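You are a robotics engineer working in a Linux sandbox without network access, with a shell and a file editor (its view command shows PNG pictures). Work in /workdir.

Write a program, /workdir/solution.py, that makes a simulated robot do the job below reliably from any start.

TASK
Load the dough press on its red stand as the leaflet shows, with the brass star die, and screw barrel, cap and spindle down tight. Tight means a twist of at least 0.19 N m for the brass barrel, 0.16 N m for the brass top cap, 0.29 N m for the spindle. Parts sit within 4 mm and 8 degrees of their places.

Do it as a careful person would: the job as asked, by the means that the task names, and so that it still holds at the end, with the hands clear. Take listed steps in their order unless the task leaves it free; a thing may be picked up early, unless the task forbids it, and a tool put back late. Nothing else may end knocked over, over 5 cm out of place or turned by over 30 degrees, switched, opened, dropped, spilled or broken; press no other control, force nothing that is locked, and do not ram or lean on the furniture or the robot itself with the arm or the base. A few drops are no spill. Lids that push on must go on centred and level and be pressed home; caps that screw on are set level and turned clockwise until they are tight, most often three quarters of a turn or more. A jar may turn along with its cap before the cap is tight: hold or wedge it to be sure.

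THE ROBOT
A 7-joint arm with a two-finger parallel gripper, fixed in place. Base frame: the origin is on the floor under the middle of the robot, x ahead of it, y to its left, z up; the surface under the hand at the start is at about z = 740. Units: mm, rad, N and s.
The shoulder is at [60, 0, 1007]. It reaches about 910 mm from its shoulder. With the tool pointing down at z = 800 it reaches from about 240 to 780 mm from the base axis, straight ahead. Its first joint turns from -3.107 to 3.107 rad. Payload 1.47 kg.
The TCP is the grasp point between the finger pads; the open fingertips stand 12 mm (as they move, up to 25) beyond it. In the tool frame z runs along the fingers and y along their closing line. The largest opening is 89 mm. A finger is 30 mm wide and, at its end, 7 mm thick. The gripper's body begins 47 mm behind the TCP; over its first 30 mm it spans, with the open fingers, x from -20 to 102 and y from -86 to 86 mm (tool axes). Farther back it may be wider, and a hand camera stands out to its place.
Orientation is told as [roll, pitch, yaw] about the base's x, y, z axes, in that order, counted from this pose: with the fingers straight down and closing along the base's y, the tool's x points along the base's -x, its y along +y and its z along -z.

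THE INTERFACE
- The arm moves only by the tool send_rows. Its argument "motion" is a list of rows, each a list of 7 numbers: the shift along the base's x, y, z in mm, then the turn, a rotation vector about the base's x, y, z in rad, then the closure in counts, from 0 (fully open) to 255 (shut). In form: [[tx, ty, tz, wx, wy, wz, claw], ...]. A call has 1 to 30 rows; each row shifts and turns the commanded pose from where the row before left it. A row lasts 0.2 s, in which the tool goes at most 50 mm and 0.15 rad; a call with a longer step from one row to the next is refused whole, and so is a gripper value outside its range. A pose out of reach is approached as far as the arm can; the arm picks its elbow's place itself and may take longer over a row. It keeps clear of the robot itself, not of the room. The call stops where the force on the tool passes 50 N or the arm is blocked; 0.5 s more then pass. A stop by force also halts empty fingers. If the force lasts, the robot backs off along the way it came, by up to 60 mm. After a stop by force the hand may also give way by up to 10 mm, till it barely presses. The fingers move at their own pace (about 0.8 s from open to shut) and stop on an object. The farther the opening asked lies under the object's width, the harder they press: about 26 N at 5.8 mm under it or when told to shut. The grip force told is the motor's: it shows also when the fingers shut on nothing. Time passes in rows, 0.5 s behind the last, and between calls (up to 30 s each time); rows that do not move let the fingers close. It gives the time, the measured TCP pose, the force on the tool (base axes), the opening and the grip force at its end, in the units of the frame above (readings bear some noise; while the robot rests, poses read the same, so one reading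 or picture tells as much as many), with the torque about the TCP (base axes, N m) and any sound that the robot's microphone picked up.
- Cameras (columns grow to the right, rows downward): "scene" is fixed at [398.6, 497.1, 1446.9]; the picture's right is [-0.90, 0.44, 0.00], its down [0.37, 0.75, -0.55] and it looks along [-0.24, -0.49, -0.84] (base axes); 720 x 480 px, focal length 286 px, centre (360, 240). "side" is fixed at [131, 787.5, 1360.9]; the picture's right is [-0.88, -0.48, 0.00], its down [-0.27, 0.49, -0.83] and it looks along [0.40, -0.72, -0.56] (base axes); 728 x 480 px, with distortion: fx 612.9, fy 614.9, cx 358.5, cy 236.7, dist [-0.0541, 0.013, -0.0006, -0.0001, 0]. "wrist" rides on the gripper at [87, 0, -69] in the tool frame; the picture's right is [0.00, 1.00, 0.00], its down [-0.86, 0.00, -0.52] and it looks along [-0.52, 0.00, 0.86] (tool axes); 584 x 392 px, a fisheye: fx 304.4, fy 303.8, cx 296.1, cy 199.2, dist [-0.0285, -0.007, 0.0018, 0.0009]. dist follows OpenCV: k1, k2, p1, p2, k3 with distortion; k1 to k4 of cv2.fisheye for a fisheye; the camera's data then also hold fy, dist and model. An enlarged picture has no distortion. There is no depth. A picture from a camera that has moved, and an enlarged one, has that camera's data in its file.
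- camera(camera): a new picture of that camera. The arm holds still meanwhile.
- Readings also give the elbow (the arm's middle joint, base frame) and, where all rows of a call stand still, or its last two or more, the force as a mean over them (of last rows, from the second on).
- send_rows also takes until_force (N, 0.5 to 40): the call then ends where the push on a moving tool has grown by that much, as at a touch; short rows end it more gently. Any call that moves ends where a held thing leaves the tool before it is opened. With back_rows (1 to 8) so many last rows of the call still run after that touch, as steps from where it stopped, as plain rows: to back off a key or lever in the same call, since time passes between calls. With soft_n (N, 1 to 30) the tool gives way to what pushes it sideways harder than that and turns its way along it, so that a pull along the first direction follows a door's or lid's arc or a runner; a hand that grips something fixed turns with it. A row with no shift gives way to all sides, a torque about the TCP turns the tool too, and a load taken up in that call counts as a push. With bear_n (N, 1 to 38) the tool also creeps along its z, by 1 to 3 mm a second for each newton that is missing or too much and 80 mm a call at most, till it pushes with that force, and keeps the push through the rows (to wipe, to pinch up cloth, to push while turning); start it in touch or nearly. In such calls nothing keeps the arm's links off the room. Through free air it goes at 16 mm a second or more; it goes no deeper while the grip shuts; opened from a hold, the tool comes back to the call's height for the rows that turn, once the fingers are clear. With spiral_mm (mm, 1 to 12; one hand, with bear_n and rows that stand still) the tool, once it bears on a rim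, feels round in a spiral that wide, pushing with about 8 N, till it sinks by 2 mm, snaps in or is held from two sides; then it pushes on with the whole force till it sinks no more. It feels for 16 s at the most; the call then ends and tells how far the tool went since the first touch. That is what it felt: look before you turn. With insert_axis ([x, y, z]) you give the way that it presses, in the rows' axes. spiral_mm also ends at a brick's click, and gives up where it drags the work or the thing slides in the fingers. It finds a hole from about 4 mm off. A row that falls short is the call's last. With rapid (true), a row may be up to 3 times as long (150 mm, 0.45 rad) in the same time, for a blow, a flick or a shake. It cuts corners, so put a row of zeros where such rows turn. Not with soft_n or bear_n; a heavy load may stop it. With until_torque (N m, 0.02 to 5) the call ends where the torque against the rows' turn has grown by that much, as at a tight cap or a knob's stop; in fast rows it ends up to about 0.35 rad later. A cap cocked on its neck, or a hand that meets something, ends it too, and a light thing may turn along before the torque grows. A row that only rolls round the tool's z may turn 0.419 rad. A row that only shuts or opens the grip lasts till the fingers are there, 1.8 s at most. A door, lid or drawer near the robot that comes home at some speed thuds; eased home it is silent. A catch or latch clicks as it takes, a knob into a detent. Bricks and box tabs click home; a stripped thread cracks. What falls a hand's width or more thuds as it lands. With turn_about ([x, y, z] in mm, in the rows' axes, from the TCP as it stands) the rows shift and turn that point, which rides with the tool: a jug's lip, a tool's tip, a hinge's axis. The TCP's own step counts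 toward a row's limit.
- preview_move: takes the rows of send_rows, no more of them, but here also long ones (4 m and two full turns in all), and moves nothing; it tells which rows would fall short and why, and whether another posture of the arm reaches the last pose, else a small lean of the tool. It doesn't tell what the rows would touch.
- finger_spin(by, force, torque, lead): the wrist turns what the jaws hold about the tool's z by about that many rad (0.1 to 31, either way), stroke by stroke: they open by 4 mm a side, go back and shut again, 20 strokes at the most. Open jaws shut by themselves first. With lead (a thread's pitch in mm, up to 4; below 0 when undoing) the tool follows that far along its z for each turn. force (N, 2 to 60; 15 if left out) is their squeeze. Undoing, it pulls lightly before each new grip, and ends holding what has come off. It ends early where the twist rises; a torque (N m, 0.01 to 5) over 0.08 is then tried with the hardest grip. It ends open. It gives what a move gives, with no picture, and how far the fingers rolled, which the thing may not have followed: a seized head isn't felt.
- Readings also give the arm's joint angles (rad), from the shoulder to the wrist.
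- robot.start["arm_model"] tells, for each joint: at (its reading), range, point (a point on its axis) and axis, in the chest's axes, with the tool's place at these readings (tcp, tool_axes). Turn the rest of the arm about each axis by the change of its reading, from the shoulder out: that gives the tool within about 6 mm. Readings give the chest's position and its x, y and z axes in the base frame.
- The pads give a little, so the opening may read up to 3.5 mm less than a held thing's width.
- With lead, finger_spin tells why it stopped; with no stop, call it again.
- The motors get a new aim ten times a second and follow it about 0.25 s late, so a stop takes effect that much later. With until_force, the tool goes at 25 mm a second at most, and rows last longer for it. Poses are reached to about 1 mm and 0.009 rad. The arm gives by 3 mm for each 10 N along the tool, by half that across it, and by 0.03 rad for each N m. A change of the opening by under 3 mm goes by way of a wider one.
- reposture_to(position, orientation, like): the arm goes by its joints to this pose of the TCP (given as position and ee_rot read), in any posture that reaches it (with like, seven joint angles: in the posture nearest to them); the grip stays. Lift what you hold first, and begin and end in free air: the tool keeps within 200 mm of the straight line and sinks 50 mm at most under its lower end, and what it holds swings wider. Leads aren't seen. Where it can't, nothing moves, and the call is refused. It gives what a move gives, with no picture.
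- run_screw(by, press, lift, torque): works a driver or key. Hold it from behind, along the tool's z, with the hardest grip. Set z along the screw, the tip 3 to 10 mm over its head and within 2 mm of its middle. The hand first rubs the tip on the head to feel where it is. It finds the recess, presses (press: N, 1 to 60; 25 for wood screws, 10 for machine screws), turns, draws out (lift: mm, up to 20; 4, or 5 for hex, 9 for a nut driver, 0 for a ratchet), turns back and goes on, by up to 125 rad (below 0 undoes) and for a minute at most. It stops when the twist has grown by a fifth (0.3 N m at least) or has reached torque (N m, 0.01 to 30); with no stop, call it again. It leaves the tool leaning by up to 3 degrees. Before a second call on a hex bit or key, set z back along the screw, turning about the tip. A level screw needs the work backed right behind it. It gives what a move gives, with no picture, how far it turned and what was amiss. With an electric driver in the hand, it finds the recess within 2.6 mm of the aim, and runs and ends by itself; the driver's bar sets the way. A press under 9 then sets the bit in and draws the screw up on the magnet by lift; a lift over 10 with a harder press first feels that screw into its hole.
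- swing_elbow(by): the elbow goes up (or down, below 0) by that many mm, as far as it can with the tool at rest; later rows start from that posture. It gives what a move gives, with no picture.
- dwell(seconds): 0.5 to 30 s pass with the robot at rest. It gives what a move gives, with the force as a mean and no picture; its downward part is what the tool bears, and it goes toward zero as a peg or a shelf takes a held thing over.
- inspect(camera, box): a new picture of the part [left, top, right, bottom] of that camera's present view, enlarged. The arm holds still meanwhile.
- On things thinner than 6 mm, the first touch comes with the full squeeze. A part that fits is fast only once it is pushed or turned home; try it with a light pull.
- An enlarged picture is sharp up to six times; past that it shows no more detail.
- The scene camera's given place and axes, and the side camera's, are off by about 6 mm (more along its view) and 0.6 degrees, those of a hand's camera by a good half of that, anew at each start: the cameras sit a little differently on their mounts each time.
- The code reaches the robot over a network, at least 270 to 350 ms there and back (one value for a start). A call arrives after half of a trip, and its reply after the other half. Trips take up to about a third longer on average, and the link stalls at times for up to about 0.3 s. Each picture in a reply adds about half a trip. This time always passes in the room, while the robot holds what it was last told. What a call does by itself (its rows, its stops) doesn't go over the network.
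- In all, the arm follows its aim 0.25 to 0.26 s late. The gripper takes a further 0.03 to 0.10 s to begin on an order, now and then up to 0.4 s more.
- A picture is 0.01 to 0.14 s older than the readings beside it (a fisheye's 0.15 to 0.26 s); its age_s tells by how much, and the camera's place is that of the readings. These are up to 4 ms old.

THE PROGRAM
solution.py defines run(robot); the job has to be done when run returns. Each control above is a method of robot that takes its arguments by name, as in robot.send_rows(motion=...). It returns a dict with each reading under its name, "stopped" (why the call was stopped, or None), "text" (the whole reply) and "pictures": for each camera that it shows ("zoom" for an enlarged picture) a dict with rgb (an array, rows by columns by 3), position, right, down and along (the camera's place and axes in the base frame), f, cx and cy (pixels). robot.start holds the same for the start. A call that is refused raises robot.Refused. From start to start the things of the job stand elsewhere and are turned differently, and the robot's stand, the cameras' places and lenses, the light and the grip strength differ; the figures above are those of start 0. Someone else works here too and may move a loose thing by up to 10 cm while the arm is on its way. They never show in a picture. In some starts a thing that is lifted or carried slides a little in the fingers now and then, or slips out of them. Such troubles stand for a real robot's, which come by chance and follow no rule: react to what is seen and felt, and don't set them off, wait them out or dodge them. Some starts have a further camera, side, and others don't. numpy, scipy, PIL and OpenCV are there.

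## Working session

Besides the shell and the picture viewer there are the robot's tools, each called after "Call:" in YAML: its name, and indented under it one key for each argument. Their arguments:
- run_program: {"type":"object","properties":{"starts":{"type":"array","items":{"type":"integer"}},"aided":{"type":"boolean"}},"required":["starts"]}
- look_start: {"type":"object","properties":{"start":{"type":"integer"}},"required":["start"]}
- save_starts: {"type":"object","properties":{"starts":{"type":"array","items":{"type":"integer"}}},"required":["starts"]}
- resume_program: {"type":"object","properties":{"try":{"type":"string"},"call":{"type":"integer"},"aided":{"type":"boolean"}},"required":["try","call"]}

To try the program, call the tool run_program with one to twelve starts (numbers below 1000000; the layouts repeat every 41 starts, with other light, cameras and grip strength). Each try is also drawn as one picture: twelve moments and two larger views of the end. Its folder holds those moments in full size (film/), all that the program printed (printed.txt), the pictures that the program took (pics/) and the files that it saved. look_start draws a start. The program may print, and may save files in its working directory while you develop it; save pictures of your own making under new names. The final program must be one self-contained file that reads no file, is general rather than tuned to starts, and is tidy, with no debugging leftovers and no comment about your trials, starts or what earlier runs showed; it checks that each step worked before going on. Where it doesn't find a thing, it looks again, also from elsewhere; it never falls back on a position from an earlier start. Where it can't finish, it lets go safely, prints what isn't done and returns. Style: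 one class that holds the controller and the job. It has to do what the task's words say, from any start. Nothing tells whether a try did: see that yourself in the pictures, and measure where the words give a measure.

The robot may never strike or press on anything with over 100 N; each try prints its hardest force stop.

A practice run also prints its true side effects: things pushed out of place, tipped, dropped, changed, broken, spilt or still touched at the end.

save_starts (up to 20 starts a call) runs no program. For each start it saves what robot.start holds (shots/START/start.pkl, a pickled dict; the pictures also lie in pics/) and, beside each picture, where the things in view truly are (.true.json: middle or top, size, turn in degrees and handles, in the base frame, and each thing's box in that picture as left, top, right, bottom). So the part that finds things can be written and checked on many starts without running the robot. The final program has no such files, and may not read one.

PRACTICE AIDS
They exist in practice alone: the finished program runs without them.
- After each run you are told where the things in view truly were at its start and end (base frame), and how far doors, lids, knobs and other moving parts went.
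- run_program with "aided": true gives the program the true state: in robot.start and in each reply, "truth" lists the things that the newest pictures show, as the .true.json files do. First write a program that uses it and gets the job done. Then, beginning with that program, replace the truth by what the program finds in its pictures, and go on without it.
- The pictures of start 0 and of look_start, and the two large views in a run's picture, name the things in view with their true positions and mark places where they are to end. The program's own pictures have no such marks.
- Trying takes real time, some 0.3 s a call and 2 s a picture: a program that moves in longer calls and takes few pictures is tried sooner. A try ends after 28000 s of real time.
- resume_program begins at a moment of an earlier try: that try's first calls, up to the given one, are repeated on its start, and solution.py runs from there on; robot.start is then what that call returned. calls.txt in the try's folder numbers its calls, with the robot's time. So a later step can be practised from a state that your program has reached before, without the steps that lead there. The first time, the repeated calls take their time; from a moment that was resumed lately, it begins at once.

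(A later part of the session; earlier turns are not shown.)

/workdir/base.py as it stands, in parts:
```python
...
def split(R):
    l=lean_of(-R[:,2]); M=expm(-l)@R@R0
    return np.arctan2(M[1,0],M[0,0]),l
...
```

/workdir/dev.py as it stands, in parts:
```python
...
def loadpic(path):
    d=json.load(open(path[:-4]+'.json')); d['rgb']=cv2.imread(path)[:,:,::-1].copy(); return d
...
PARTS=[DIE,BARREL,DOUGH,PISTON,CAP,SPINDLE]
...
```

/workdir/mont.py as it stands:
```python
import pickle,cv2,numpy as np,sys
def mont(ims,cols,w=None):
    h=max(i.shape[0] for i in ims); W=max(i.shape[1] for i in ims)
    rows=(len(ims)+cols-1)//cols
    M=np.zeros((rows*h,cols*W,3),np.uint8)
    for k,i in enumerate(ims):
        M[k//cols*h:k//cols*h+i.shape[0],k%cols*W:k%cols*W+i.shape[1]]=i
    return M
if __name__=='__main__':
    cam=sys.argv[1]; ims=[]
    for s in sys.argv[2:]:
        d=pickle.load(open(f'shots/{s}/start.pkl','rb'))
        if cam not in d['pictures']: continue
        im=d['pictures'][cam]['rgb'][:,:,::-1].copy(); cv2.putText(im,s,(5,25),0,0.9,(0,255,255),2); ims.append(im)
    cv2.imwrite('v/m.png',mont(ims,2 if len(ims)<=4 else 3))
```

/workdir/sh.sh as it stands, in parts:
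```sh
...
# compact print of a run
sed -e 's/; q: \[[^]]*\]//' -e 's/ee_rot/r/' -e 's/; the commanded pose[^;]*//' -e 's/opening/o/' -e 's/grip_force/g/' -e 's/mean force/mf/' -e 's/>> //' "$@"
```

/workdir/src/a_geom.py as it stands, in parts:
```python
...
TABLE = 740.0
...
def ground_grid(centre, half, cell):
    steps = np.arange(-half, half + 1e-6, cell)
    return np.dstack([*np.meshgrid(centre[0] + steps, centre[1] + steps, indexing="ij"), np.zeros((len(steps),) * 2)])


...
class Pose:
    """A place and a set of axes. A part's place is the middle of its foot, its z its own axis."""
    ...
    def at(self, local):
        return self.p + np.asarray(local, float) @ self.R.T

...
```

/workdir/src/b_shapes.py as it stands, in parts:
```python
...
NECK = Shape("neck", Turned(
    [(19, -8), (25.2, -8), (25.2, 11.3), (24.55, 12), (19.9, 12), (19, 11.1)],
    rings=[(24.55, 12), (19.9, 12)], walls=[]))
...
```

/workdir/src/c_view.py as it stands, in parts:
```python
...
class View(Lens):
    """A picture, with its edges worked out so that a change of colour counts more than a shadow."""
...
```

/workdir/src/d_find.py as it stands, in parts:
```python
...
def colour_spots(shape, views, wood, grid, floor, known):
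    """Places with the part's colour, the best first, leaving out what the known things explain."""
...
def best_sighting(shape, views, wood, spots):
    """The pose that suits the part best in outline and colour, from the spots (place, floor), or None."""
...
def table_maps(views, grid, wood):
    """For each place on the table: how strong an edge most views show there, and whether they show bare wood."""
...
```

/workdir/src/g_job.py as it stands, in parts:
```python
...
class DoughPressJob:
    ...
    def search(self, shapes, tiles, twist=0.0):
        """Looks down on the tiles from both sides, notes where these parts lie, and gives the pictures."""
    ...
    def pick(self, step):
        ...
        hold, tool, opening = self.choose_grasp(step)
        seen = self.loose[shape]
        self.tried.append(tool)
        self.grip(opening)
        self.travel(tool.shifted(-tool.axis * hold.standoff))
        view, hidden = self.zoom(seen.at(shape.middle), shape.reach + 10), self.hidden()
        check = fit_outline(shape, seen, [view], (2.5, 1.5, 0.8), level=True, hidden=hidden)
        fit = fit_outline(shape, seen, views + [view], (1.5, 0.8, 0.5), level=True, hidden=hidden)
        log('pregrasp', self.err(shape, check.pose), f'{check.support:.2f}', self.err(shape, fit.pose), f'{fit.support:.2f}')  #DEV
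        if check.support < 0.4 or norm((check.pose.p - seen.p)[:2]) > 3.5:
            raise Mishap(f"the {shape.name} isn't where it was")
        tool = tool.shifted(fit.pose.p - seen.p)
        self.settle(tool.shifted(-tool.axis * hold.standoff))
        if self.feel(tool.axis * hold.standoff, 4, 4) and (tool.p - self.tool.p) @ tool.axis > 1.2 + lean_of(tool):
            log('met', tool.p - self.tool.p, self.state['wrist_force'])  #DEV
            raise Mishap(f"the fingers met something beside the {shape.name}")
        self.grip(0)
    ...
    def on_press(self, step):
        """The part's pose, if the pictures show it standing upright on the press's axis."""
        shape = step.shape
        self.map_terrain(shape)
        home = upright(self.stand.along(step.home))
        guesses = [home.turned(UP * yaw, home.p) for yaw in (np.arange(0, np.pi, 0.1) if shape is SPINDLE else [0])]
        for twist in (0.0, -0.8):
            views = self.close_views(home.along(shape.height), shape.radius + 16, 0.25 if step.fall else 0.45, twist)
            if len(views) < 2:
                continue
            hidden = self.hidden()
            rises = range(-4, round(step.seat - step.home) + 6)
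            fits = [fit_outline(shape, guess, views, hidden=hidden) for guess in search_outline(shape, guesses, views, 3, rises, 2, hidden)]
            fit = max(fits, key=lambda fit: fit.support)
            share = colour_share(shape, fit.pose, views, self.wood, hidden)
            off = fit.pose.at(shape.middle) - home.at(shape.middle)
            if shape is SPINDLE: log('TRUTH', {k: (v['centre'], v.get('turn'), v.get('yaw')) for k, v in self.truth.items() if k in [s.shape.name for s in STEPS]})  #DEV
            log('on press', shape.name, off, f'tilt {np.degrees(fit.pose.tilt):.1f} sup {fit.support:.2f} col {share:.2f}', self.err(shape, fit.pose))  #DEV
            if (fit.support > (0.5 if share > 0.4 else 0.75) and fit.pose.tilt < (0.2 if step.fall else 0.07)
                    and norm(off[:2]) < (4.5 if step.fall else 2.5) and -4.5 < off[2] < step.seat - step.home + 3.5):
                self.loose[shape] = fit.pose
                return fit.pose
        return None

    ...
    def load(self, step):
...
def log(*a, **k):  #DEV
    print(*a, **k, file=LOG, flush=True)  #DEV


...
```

```bash
cd /workdir && cat runs/029_start12/printed.txt | tail -12; cat > lg.sh <<'E'
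#!/bin/bash
# condensed log of a run: ./lg.sh NNN [start]
for d in /workdir/runs/$1_start${2:-*}; do echo "=== $d"; python - $d/log.txt <<'P'
import sys,re
t=open(sys.argv[1]).read()
t=re.sub(r' steady \[[^]]*\]',lambda m:' S%.2f'%(sum(eval(m.group(0)[8:]))/5),t)
t=t.replace('; the commanded pose is now the measured one','').replace('brass ','').replace('star ','').replace('white ','').replace('top ','').replace(' roll ',' ')
seen={}
inj=False
for l in t.splitlines():
    if l.startswith('  ') and ':' in l:
        v=re.findall(r'(-?\d\.\d\d):(-?\d\.\d\d)|S(\d\.\d\d)',l); print('  wind',v[0][0],' '.join(b[2:] or 'S'+c for a,b,c in v)); l=re.sub(r'^[^a-zT]*(S\d\.\d\d[^a-zT]*)*','',l)
    if l.startswith('TRUTH'): 
        print('  yaws',{k:v[2] for k,v in eval(l[6:]).items()}); continue
    if l.startswith('INJECT'): inj=True
    if l.startswith('STOP') and 'left the tool' in l and inj: continue
    if l.startswith('MISHAP') and 'slipped' in l and inj: inj=False; continue
    if l.startswith('examine'):
        s=float(re.search(r'sup (\S+)',l).group(1)); e=re.findall(r'\[([^]]*)\]',l)[-1].split()
        try:
            if s>0.7 and max(abs(float(x)) for x in e[:3])<1.6 and float(e[3].split('/')[1])<20: continue
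        except: pass
        l=re.sub(r'\[[^]]*\] ','',l,1)
    if l.startswith('pregrasp'):
        e=re.findall(r'\[([^]]*)\]',l)[-1].split()
        try:
            if max(abs(float(x)) for x in e[:3])<1.6 and float(l.split()[-1])>.7: continue
        except: pass
    if l.startswith('gripped') or l.startswith('elbow') or l.startswith('neck') and float(l.split(']')[1].split()[0])>.93: continue
    if l.startswith('grasp'):
        w=l.split()
        if float(w[2])<1.4 and float(w[4])<.5 and w[8]=='None': continue
    if l.startswith('held'):
        e=re.findall(r'\[([^]]*)\]',l); 
        try:
            if max(abs(float(x)) for x in e[-1].split()[:3])<1.6 and max(abs(float(x)) for x in e[0].split())<2 and float(l.split()[2])>.6: continue
        except: pass
    if l.startswith('set on') and abs(float(l.split()[3]))<1.9: continue
    if l.startswith('on press') and float(re.search(r'sup (\S+)',l).group(1))>.8 and float(re.search(r'tilt (\S+)',l).group(1))<3: continue
    if l.startswith('spin') and 'torque asked' in l:
        if 17.5<float(l.split()[1])<20.5: continue
    if l.startswith('thread 4.5 rise 0.'): continue
    if l.startswith('spiral'): l=l.split('stopped')[0]
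    if l.startswith('LOADED') and 'spindle' not in l: continue
    key=re.sub(r'[-\d. \[\]]+','',l); seen[key]=seen.get(key,0)+1
    if seen[key]>3 and not l.startswith(('held','grasp','set')): continue
    print(re.sub(r' +',' ',l)[:170])
P
done
E
./lg.sh 029 5; ./lg.sh 029 6; ./lg.sh 029 8; grep -h elbow runs/029*/log.txt | head -8
```

```text
=== /workdir/runs/029_start5
INJECT die 0.76 139.6
on press die [ 0.96 -0.22 -5.25] tilt 7.1 sup 0.62 col 0.30 [104.6 14.0 64.9 t7/180]
on press die [-0.47 1. -5.37] tilt 7.1 sup 0.59 col 0.29 [103.2 15.2 64.8 t7/180]
examine die [103.7 14.0 52.3 t177/180] sup 0.98 col 0.03
examine die [-0.4 0.3 0.0 t179/180] sup 0.87 col 0.98
grasp hold 9.75 lean 0.29 open 61 via 3.141592653589793 crowd 0.0 risk 0.66 [389.71 0.82 -2.66]
set down die 3.141592653589793 lean 0.34 [378.17 0.09 0.01] [315.65 458.19 0. ]
examine die t180 [316. 459. 745.] t178 sup 0.85 col 0.85
grasp hold 8.96 lean 0.56 open 61 via 3.141592653589793 crowd 0.0 risk 0.00 [591.52 1.54 -0. ]
pregrasp [316. 458. 745.] t178 0.54 [316. 459. 745.] t178 0.82
set down die 3.141592653589793 lean 0.58 [595.38 1.57 -0.01] [315.65 458.19 0. ]
examine die t180 [316. 459. 746.] t179 sup 0.85 col 0.85
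grasp hold 7.39 lean 1.03 open 61 via 1.57 crowd 0.0 risk 0.39 [427.79 1.03 2.53]
pregrasp [315. 459. 747.] t179 0.83 [316. 459. 745.] t179 0.83
set down die 1.57 lean 0.59 [553.03 1.31 -0.62] [315.65 458.19 0. ]
examine die [-0.3 -0.2 0.0 t89/90] sup 0.83 col 1.00
grasp hold 3.65 lean 0.51 open 61 via None crowd 0.0 risk 0.00 [407.48 0.57 -1.95]
INJECT barrel 0.94 684.5
INJECT dough 0.95 883.2
INJECT piston 0.95 977.9
on press piston [-0.8 -0.51 8.02] tilt 4.2 sup 0.48 col 0.86 [0.9 3.7 -2.3 t4/63]
on press piston [-1.72 -2.86 -0.06] tilt 3.0 sup 0.37 col 0.85 [-0.1 1.3 -10.4 t3/63]
examine piston [3.6 16.0 -9.2 t132/63] sup 0.50 col 0.81
MISHAP the fingers can't get at the piston 1039.8
on press piston [-0.23 -0.71 9.1 ] tilt 7.2 sup 0.46 col 0.86 [1.4 3.5 -1.2 t7/63]
examine piston [2.8 0.9 -11.6 t171/63] sup 0.69 col 0.72
MISHAP the fingers can't get at the piston 1116.8
examine piston [2.6 0.4 -12.1 t169/63] sup 0.71 col 0.70
MISHAP the fingers can't get at the piston 1191.0
=== /workdir/runs/029_start6
INJECT die 0.72 147.7
on press die [-0.48 -0.05 -3.9 ] tilt 12.5 sup 0.46 col 0.23 [2.5 -43.4 0.5 t13/14]
on press die [ 0.79 -0.57 -4.97] tilt 6.8 sup 0.57 col 0.29 [3.7 -43.9 -0.6 t7/14]
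examine die [3.2 -43.4 -12.9 t178/14] sup 0.94 col 0.03
INJECT barrel 0.75 400.1
on press barrel [ 2.13 -2.74 -7.03] tilt 2.2 sup 0.16 col 0.50 [132.1 5.9 75.9 t2/94]
on press barrel [ 1.42 -1.39 3.24] tilt 2.3 sup 0.16 col 0.46 [131.4 7.2 86.1 t2/94]
examine barrel [140.5 -2.0 71.0 t93/94] sup 0.35 col 0.30
examine barrel [0.7 -0.3 -0.7 t94/94] sup 0.67 col 0.97
grasp hold 2.86 lean 0.91 open 64 via None crowd 0.0 risk 0.00 [294.03 0.91 2.22]
pregrasp [0.0 0.5 0.7 t94/94] 0.77 [0.6 -0.2 -0.8 t94/94] 0.67
pregrasp [-0.5 -70.3 4.2 t0/0] 0.01 [-3.0 -71.0 1.0 t0/0] 0.78
MISHAP the dough isn't where it was 785.4
examine dough [-20.9 -52.7 4.1 t87/0] sup 0.08 col 0.00
INJECT dough 0.79 886.3
on press dough [ 3.72 3.08 -7.57] tilt 3.0 sup 0.32 col 0.02 [-214.3 112.7 79.3 t3/90]
on press dough [ 1.98 3.48 -7. ] tilt 1.2 sup 0.30 col 0.00 [-216.1 113.1 79.9 t1/90]
examine dough [-214.7 105.3 71.0 t93/90] sup 0.42 col 0.18
examine dough [-0.0 -0.0 0.1 t89/90] sup 0.86 col 1.00
grasp hold 2.86 lean 0.84 open 52 via 0 crowd 0.3 risk 0.32 [616.25 1.28 2.55]
met [ 0.06 -4.66 -4.5 ] [0.2, 0.4, 0.8]
MISHAP the fingers met something beside the dough 1145.7
grasp hold 2.86 lean 0.84 open 52 via 0 crowd 0.3 risk 3.36 [616.43 1.28 2.55]
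set down dough 0 lean 0.79 [620.46 1.86 0.03] [281.95 425.63 0. ]
INJECT piston 0.56 1451.9
on press piston [ 2.52 0.96 -0.23] tilt 5.0 sup 0.50 col 0.00 [-132.5 82.6 129.7 t5/0]
on press piston [3.15 2.42 0.24] tilt 4.0 sup 0.52 col 0.00 [-131.9 84.1 130.1 t4/0]
examine piston [-144.4 87.1 131.2 t135/0] sup 0.62 col 0.00
set on short -2.3 [ 0.07 -0.63 83.07] False [-0.1, 0.9, -0.1] 16.2
INJECT cap 0.54 1707.8
on press cap [-3.88 2.11 -1.43] tilt 8.3 sup 0.29 col 0.32 [-10.9 108.7 135.0 t8/0]
on press cap [-3.72 -2.94 -3.81] tilt 6.3 sup 0.24 col 0.29 [-10.8 103.7 132.6 t6/0]
examine cap [-10.9 100.4 136.6 t159/0] sup 0.34 col 0.35
INJECT spindle 0.74 2069.3
  yaws {'die': 46.0, 'dough roll': -4.0, 'piston': 110.0, 'barrel': -74.0, 'cap': 90.0, 'spindle': 166.0}
on press spindle [-0.11 -0.54 -3.46] tilt 1.7 sup 0.22 col 0.04 [-214.2 -68.9 190.4 t2/87]
  yaws {'die': 46.0, 'dough roll': -4.0, 'piston': 110.0, 'barrel': -74.0, 'cap': 90.0, 'spindle': 166.0}
on press spindle [-1.11 1.92 0.17] tilt 2.4 sup 0.20 col 0.00 [-215.2 -66.4 194.1 t2/87]
examine spindle [-222.7 -103.6 142.9 t94/87] sup 0.39 col 0.13
examine spindle [0.2 -0.6 -0.3 t88/87] sup 0.63 col 0.77
grasp hold 4.25 lean 0.48 open 71 via 0 crowd 1.0 risk 1.08 [576.91 0.68 -1.5 ]
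met [ 2.37 -0.17 -3.14] [-0.1, 0.4, -0.4]
MISHAP the fingers met something beside the spindle 2374.3
examine spindle [0.0 -0.4 0.1 t87/87] sup 0.63 col 0.76
grasp hold 2.68 lean 1.00 open 71 via 0 crowd 2.5 risk 1.68 [561.06 0.88 -2.2 ]
set down spindle 0 lean 0.52 [614.89 1.71 0.06] [281.95 425.63 0. ]
MISHAP the arm didn't get there (out of reach) 2493.2
held tied 0.94 0.4 level 0.85 -> [-0.36 -0.09 -0.84] 0.4 [-0.1 -0.1 1.7 t1/1]
  yaws {'die': 46.0, 'dough roll': -4.0, 'piston': 110.0, 'barrel': -74.0, 'cap': 90.0, 'spindle': -18.0}
  wind 0.75 10 14 13 18 18 21 24 23 23 25 30 30 33 34 35 38 45 S0.34 34 44 S0.38 44 S0.42
  yaws {'die': 46.0, 'dough roll': -5.0, 'piston': 109.0, 'barrel': -75.0, 'cap': 89.0, 'spindle': -158.0}
LOADED spindle 2857.5 cpu 357 wall 3705
=== /workdir/runs/029_start8
INJECT die 0.89 182.3
INJECT barrel 0.71 268.4
on press barrel [ 0.74 -1.44 6.97] tilt 1.5 sup 0.25 col 0.45 [-96.7 24.0 85.2 t1/99]
on press barrel [ 0.34 -3.08 2.35] tilt 1.1 sup 0.18 col 0.42 [-97.1 22.4 80.6 t1/99]
examine barrel [-103.8 22.4 80.7 t94/99] sup 0.28 col 0.32
examine barrel [-0.6 -0.1 -0.6 t99/99] sup 0.66 col 0.95
grasp hold 5.50 lean 0.20 open 64 via 1.63 crowd 0.0 risk 0.00 [560.94 0.83 0.34]
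STOP stopped in row 9: the held thing left the tool 461.2 [540.3, 359.9, 865.7] [-2.1, 2.5, 0.7]
MISHAP the barrel slipped out 461.2
examine barrel [-145.6 13.0 56.7 t91/94] sup 0.28 col 0.31
grasp hold 5.50 lean 0.19 open 64 via 1.63 crowd 0.0 risk 0.00 [595.87 0.81 0.59]
held tied 0.52 0.5 slid 0.54 0.5 -0.4 level 0.52 -> [-0.34 -0.14 -1.19] 0.4 [0.1 -0.3 0.8 t93/93]
set down barrel 1.63 lean 0.20 [418.46 0.74 2.31] [297.53 416.47 0. ]
grasp hold 2.36 lean 0.86 open 64 via None crowd 0.0 risk 0.00 [374.32 0.86 -2.52]
STOP stopped in row 8: the held thing left the tool 693.7 [354.5, 384.0, 841.3] [0.0, -0.5, 0.4]
MISHAP the barrel slipped out 693.7
grasp hold 2.36 lean 0.83 open 64 via None crowd 0.0 risk 0.06 [389.65 0.83 -2.45]
INJECT dough 0.69 1051.3
on press dough [-0.73 -3.8 -7.6 ] tilt 8.3 sup 0.26 col 0.18 [235.8 -45.3 78.6 t8/90]
on press dough [ 2.45 -2.71 -7.05] tilt 1.9 sup 0.27 col 0.18 [239.0 -44.2 79.2 t2/90]
examine dough [240.6 -45.7 70.2 t94/90] sup 0.48 col 0.13
examine dough [-0.4 -0.1 -0.7 t89/90] sup 0.75 col 1.00
grasp hold 3.14 lean 0.51 open 52 via None crowd 0.0 risk 0.36 [294.63 0.36 1.97]
examine piston [-1.0 0.9 -0.7 t26/25] sup 0.88 col 1.00
INJECT piston 0.77 1451.6
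on press piston [2.88 2.98 4.8 ] tilt 6.6 sup 0.46 col 0.00 [-90.6 59.4 134.0 t7/0]
on press piston [ 2.51 1.45 -4.59] tilt 5.3 sup 0.39 col 0.00 [-91.0 57.9 124.6 t5/0]
examine piston [-84.3 50.7 129.6 t135/0] sup 0.56 col 0.00
set on short 8.0 [-0.26 -0.23 92.75] True [2.1, 2.0, -1.6] 15.9
spiral short -8.8 [-0.26 -0.22 75.96] None
INJECT cap 0.95 1754.7
INJECT spindle 0.86 1957.0
  yaws {'die': 156.0, 'dough roll': 18.0, 'piston': 91.0, 'barrel': 75.0, 'cap': -168.0, 'spindle': 41.0}
on press spindle [-0.28 -0.83 11.64] tilt 1.4 sup 0.36 col 0.17 [-13.7 18.6 3.9 t1/0]
  yaws {'die': 156.0, 'dough roll': 18.0, 'piston': 91.0, 'barrel': 75.0, 'cap': -168.0, 'spindle': 41.0}
on press spindle [1.9 0.61 7.18] tilt 1.4 sup 0.22 col 0.11 [-11.6 20.1 -0.6 t1/0]
examine spindle [-0.5 0.7 -10.9 t0/0] sup 0.32 col 0.42
elbow [69.1, 145.5, 1265.1] [ 1.78  0.61 -2.32  2.03  0.44  1.56  0.96] -> [27.9, 74.2, 1292.6] [ 2.28  0.42 -2.63  2.05  0.21  1.46  1.19] None [440.93   1.44   1.39]
elbow [72.3, 143.1, 1265.6] [ 1.84  0.42 -1.22  2.12  0.5   0.93  1.02] -> [102.4, 104.9, 1283.1] [ 1.57  0.26 -0.91  2.13  0.27  0.86  1.19] None [420.24   0.84   1.38]
elbow [160.1, 169.1, 1228.3] [ 1.28  0.62 -1.02  1.63  0.55  1.21  1.05] -> [180.6, 116.3, 1251.5] [ 0.92  0.43 -0.52  1.65  0.23  1.12  1.25] None [526.74   1.1    1.4 ]
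elbow [4.2, -126.7, 1269.2] [ 0.88 -0.59 -0.81  2.04 -0.42  1.54  1.79] -> [-2.1, -45.7, 1294.1] [ 0.34 -0.41 -0.45  2.06 -0.18  1.45  1.55] None [439.37   1.44   1.39]
elbow [339.9, -27.8, 1107.3] [-0.24  1.11  0.87  1.58  0.09  0.2  -1.01] -> [320.2, 52.2, 1149.5] [ 0.13  0.9   0.41  1.49  1.04  0.4  -1.61] None [554.75   0.59  -1.6 ]
elbow [232.3, 165.8, 1186.3] [ 0.97  0.84 -1.15  1.53  0.79  1.29  0.96] -> [239.9, 53.6, 1238.5] [ 0.35  0.51 -0.21  1.57  0.11  1.07  1.34] None [540.66   1.07   1.41]
elbow [-50.1, -75.3, 1275.6] [ 0.41 -0.61 -0.47  2.18 -0.26  1.52  1.65] -> [-46.7, -57.2, 1280.5] [ 0.31 -0.58 -0.4   2.18 -0.22  1.5   1.6 ] None [408.65   1.48   1.37]
elbow [268.1, 42.3, 1216.1] [ 0.37  0.66 -0.72  1.8   0.55  0.89  2.03] -> [257.8, 1.6, 1229.8] [ 0.12  0.56 -0.41  1.81  0.3   0.82  2.19] None [493.1    0.8    2.38]<stdin>:20: DeprecationWarning: 'count' is passed as positional argument
<stdin>:20: DeprecationWarning: 'count' is passed as positional argument
<stdin>:20: DeprecationWarning: 'count' is passed as positional argument
```

```bash
cd /workdir && sed -i "s/l=re.sub(r'\\\\\[\[^]\]\*\\\\\] ','',l,1)/l=re.sub(r'\\\\[[^]]*\\\\] ','',l,count=1)/" lg.sh; sed -i "s/^    if l.startswith('on press') and float(re.search(r'sup/    if l.startswith('on press') and re.search(r'col 0\\\\.[0-4]',l) and re.search(r'sup 0\\\\.[0-6]',l): continue\n    if l.startswith('examine') and re.search(r'col 0\\\\.[0-3]',l): continue\n&/" lg.sh; sed -i "s/    if l.startswith('TRUTH'): /    if l.startswith('TRUTH') and 'spindle' not in l: continue\n&/" lg.sh; tail -5 runs/029_start12/log.txt;  tail -5 runs/029_start12/calls.txt; cat runs/029_start12/printed.txt; ls runs/029_start12; for s in 11 14 15 16; do ./lg.sh 029 $s; done
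```

```text
neck [569.9  270.53 802.57] 0.99113929271698 [-0.27  0.2  -0.24  0.    0.   -0.  ]
36 78.4 s inspect
37 81.7 s send_rows
38 82.0 s inspect
39 85.1 s send_rows
40 85.3 s inspect
calls.txt
film
film.png
log.txt
pics
printed.txt
solution.py
=== /workdir/runs/029_start11
INJECT die 0.88 149.6
on press die [ 0.32 1.08 -5.44] tilt 7.1 sup 0.52 col 0.85 [14.2 -1.2 -9.2 t7/0]
on press die [ 0.56 0.67 -3.42] tilt 10.9 sup 0.45 col 0.92 [14.5 -1.6 -7.2 t11/0]
examine die [16.9 -3.7 -16.5 t14/0] sup 0.76 col 0.86
MISHAP the fingers can't get at the die 204.7
on press die [ 0.3 0.97 -5.46] tilt 7.0 sup 0.47 col 0.84 [14.2 -1.3 -9.2 t7/0]
examine die [16.7 -3.5 -16.3 t13/0] sup 0.76 col 0.84
MISHAP the fingers can't get at the die 280.7
examine die [17.0 -3.4 -16.5 t14/0] sup 0.74 col 0.86
MISHAP the fingers can't get at the die 354.6
=== /workdir/runs/029_start14
examine die [0.9 0.3 1.3 t31/30] sup 0.99 col 0.86
INJECT die 0.70 141.9
examine die [0.4 0.1 0.3 t21/23] sup 0.99 col 0.95
held tied 0.98 1.6 level 0.98 -> [ 1.4 0.41 -1.64] 0.0 [0.9 0.5 2.2 t0/3]
INJECT barrel 0.89 411.3
on press barrel [3.08 3.01 3.6 ] tilt 0.2 sup 0.20 col 0.52 [-137.7 -107.0 77.9 t0/94]
on press barrel [-1.77 2.6 0.71] tilt 1.5 sup 0.19 col 0.61 [-142.6 -107.4 75.0 t2/94]
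examine barrel [0.2 0.1 -0.2 t94/94] sup 0.63 col 0.85
grasp hold 2.55 lean 0.87 open 64 via None crowd 0.0 risk 0.00 [558.15 0.6 -1.62]
pregrasp [0.2 0.0 -0.2 t94/94] 0.64 [0.2 0.1 -0.2 t94/94] 0.63
INJECT dough 0.50 808.1
examine dough [11.3 270.8 64.4 t89/152] sup 0.48 col 0.50
examine dough [0.5 -0.2 0.7 t27/152] sup 0.79 col 1.00
STOP stopped in row 11: the held thing left the tool 1052.2 [583.4, 157.3, 905.8] [-0.1, 1.2, 0.4]
MISHAP the dough slipped out 1052.2
examine dough [0.0 -0.2 0.1 t90/90] sup 0.91 col 1.00
grasp hold 3.93 lean 0.30 open 52 via 1.57 crowd 0.0 risk 0.00 [426.1 0.54 2.1 ]
STOP stopped in row 9: the held thing left the tool 1134.6 [539.8, 204.2, 932.8] [-0.2, 0.2, 0.9]
MISHAP the dough slipped out 1134.6
INJECT piston 0.76 1348.7
examine piston [-0.0 -0.1 0.6 t132/131] sup 0.84 col 1.00
grasp hold 6.29 lean 0.57 open 55 via 1.57 crowd 0.0 risk 0.00 [590.34 1.52 -2.25]
set down piston 1.57 lean 0.26 [470.95 0.92 -0.65] [364.18 381.96 0. ]
examine piston [0.9 0.1 0.4 t90/90] sup 0.79 col 1.00
grasp hold 3.93 lean 0.53 open 55 via 0 crowd 0.0 risk 0.00 [381.45 0.5 1.18]
set down piston 1.57 lean 0.49 [370.23 0.47 1.24] [364.18 381.96 0. ]
examine piston [0.8 0.2 0.9 t90/90] sup 0.79 col 1.00
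grasp hold 3.65 lean 0.52 open 30 via None crowd 0.0 risk 0.00 [360.63 0.5 1.13]
held tied 1.00 0.3 level 1.00 -> [ 0.51 -0.04 -0.68] 0.0 [-1.1 0.6 2.7 t0/1]
set on short 14.9 [-0.17 0.91 96.09] True [-1.2, -0.2, 0.7] 15.5
spiral short -11.0 [-1.25 0.06 70.16] 
INJECT cap 0.96 1804.4
INJECT spindle 0.85 1992.3
  yaws {'die': 67.0, 'dough roll': -122.0, 'piston': -151.0, 'barrel': 120.0, 'cap': 128.0, 'spindle': -18.0}
  yaws {'die': 67.0, 'dough roll': -122.0, 'piston': -151.0, 'barrel': 120.0, 'cap': 128.0, 'spindle': -18.0}
examine spindle [-0.6 -0.7 -1.5 t88/87] sup 0.57 col 0.72
grasp hold 4.25 lean 0.50 open 78 via 0 crowd 0.0 risk 0.09 [357.93 0.83 -0.72]
pregrasp [0.4 0.8 0.4 t88/87] 0.66 [-0.1 -0.6 -0.6 t88/87] 0.61
held tied 0.78 2.9 slid 0.83 3.3 -2.5 -> [-0.55 -0.13 -1.72] 2.9 [-0.2 -3.0 1.4 t3/1]
held tied 0.66 3.9 slid 0.83 2.9 -2.2 -> [-2.25 -0.1 2.02] 2.9 [0.3 -0.7 -1.9 t3/4]
set down spindle 0 lean 1.05 [547.32 1.36 -2.28] [386.18 351.96 0. ]
set on short -2.0 [ 82.22 -169.28 -54.45] True [0.5, 0.6, 0.9] 64.6
STOP stopped in row 4: the force on the tool passed its limit at 50 N (the readings are from after the stop) 2478.1 [568.7, 267.7, 1021.1] [1.3, 0.8, 7.0]
STOP stopped in row 5: the held thing left the tool 2483.3 [571.1, 266.1, 1023.2] [0.1, 0.4, -0.9]
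MISHAP the spindle slipped out 2483.3
  yaws {'die': 67.0, 'dough roll': -122.0, 'piston': -151.0, 'barrel': 120.0, 'cap': 128.0, 'spindle': 163.0}
  wind 1.44 10 11 11 11 14 16 20 18 17 19 18 19 22 23 24 26 42 S0.40
  yaws {'die': 67.0, 'dough roll': -123.0, 'piston': -152.0, 'barrel': 120.0, 'cap': 128.0, 'spindle': -8.0}
on press spindle [-0.36 0.67 0.38] tilt 0.7 sup 0.74 col 0.66 [-0.2 0.6 0.6 t1/0]
LOADED spindle 2722.7 cpu 343 wall 3513
=== /workdir/runs/029_start15
INJECT die 0.72 133.7
INJECT barrel 0.57 406.3
examine barrel [-23.6 -102.6 64.7 t179/14] sup 0.21 col 0.40
INJECT dough 0.95 801.5
INJECT piston 0.84 886.4
on press piston [-1.24 -1.56 6.35] tilt 7.8 sup 0.44 col 0.76 [4.9 -0.5 0.5 t8/108]
on press piston [0.15 0.43 8.25] tilt 6.2 sup 0.52 col 0.86 [6.2 1.5 2.4 t6/108]
examine piston [-4.5 1.6 -5.6 t136/108] sup 0.60 col 0.79
MISHAP the fingers can't get at the piston 941.6
on press piston [-1.52 -1.81 4.61] tilt 12.2 sup 0.48 col 0.77 [4.6 -0.7 -1.3 t12/108]
examine piston [8.6 1.6 -2.8 t173/108] sup 0.72 col 0.72
MISHAP the fingers can't get at the piston 1019.3
examine piston [8.1 1.5 -2.4 t174/108] sup 0.64 col 0.76
MISHAP the fingers can't get at the piston 1101.2
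=== /workdir/runs/029_start16
INJECT die 0.98 137.7
on press die [ 0.49 0.86 -5.59] tilt 8.1 sup 0.41 col 0.91 [12.5 -6.0 -9.1 t8/0]
on press die [-0.56 -0.45 -4.7 ] tilt 8.7 sup 0.44 col 0.92 [11.5 -7.3 -8.2 t9/0]
examine die [14.1 -5.6 -12.5 t18/0] sup 0.66 col 0.87
MISHAP the fingers can't get at the die 190.2
on press die [ 0.27 1.08 -4.47] tilt 12.8 sup 0.41 col 0.89 [12.3 -5.8 -7.9 t13/0]
examine die [14.2 -5.6 -12.6 t17/0] sup 0.65 col 0.86
MISHAP the fingers can't get at the die 265.4
examine die [14.1 -5.6 -12.6 t17/0] sup 0.66 col 0.86
MISHAP the fingers can't get at the die 339.9
```

```bash
cd /workdir && free -m; cat /sys/fs/cgroup/memory.max /sys/fs/cgroup/memory.events /sys/fs/cgroup/memory.peak 2>/dev/null; dmesg 2>/dev/null | tail -5; cat > t7.py <<'P'
from dev import *
import resource
def rss(t): print(t,resource.getrusage(resource.RUSAGE_SELF).ru_maxrss//1024,'MB',round(time.process_time(),1))
rss('import')
r=sys.argv[1]
d=pickle.load(open(f'{r}/table_000.pkl','rb'))
fs=sorted(glob.glob(f'{r}/pics/*_zoom.png'))[7:19]
views=[View(loadpic(f),d['mount'],.8) for f in fs]; print(views[0].rgb.shape); rss('views')
stand=Pose(*d['stand']); wood=d['wood']
table=ground_grid(stand.p,510,3)
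for shape in PARTS:
    spots=[(p,TABLE) for p in colour_spots(shape,views,wood,table,TABLE,[stand.at(NECK.skin)])[:8]]
    best_sighting(shape,views,wood,spots); rss(shape.name)
grid=ground_grid(stand.p,800,2); rough,bare=table_maps(views,grid,wood); rss('maps')
cv2.imwrite('v/m1.png',np.hstack([(rough*255).astype(np.uint8),bare.astype(np.uint8)*255]))
P
python t7.py runs/029_start6; ls runs/029_start5/pics | wc -l
```

```text
               total        used        free      shared  buff/cache   available
Mem:            3984         298        3747          13         126        3686
Swap:              0           0           0
import 97 MB 2.2
(584, 584, 3)
views 264 MB 3.2
brass star die 399 MB 10.9
brass barrel 426 MB 17.2
dough roll 426 MB 19.4
white piston 448 MB 25.5
brass top cap 464 MB 36.8
spindle 484 MB 50.8
maps 660 MB 60.1
264
```

View /workdir/v/m1.png

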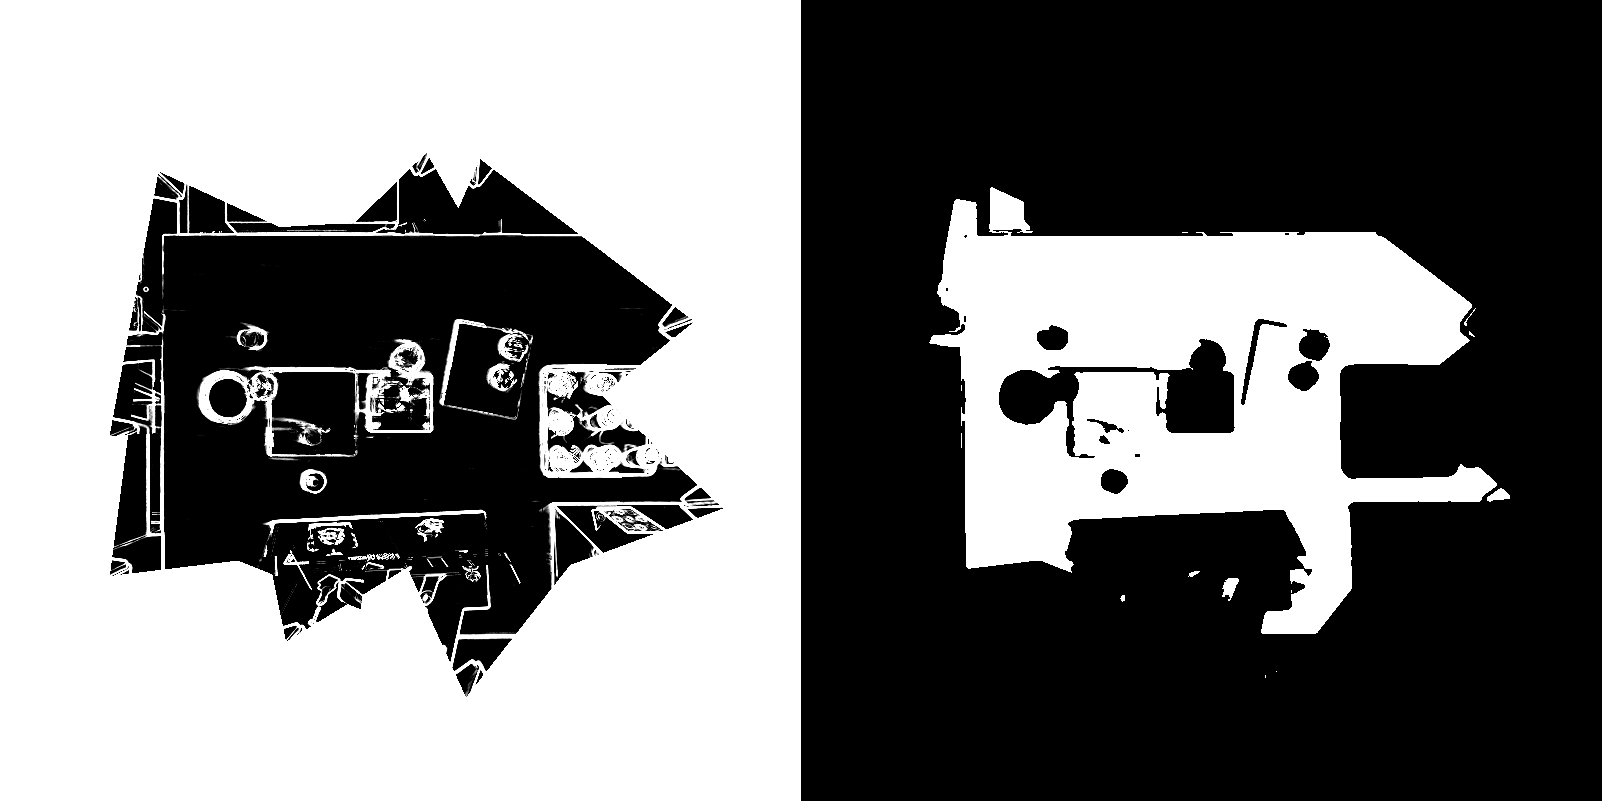

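```bash
cd /workdir && python - <<'P'
import glob,cv2
from mont import mont
ims=[]
for s in (5,15,11,16):
    for f in sorted(glob.glob(f'runs/029_start{s}/pics/*_zoom.png'))[-2:]:
        i=cv2.imread(f); print(f,i.shape); ims.append(cv2.resize(i,(380,380),interpolation=cv2.INTER_AREA))
cv2.imwrite('v/m1.png',mont(ims,4))
P
```

```text
runs/029_start5/pics/423_zoom.png (584, 584, 3)
runs/029_start5/pics/425_zoom.png (584, 584, 3)
runs/029_start15/pics/398_zoom.png (584, 584, 3)
runs/029_start15/pics/400_zoom.png (584, 584, 3)
runs/029_start11/pics/241_zoom.png (584, 584, 3)
runs/029_start11/pics/243_zoom.png (584, 584, 3)
runs/029_start16/pics/241_zoom.png (584, 584, 3)
runs/029_start16/pics/243_zoom.png (584, 584, 3)
```

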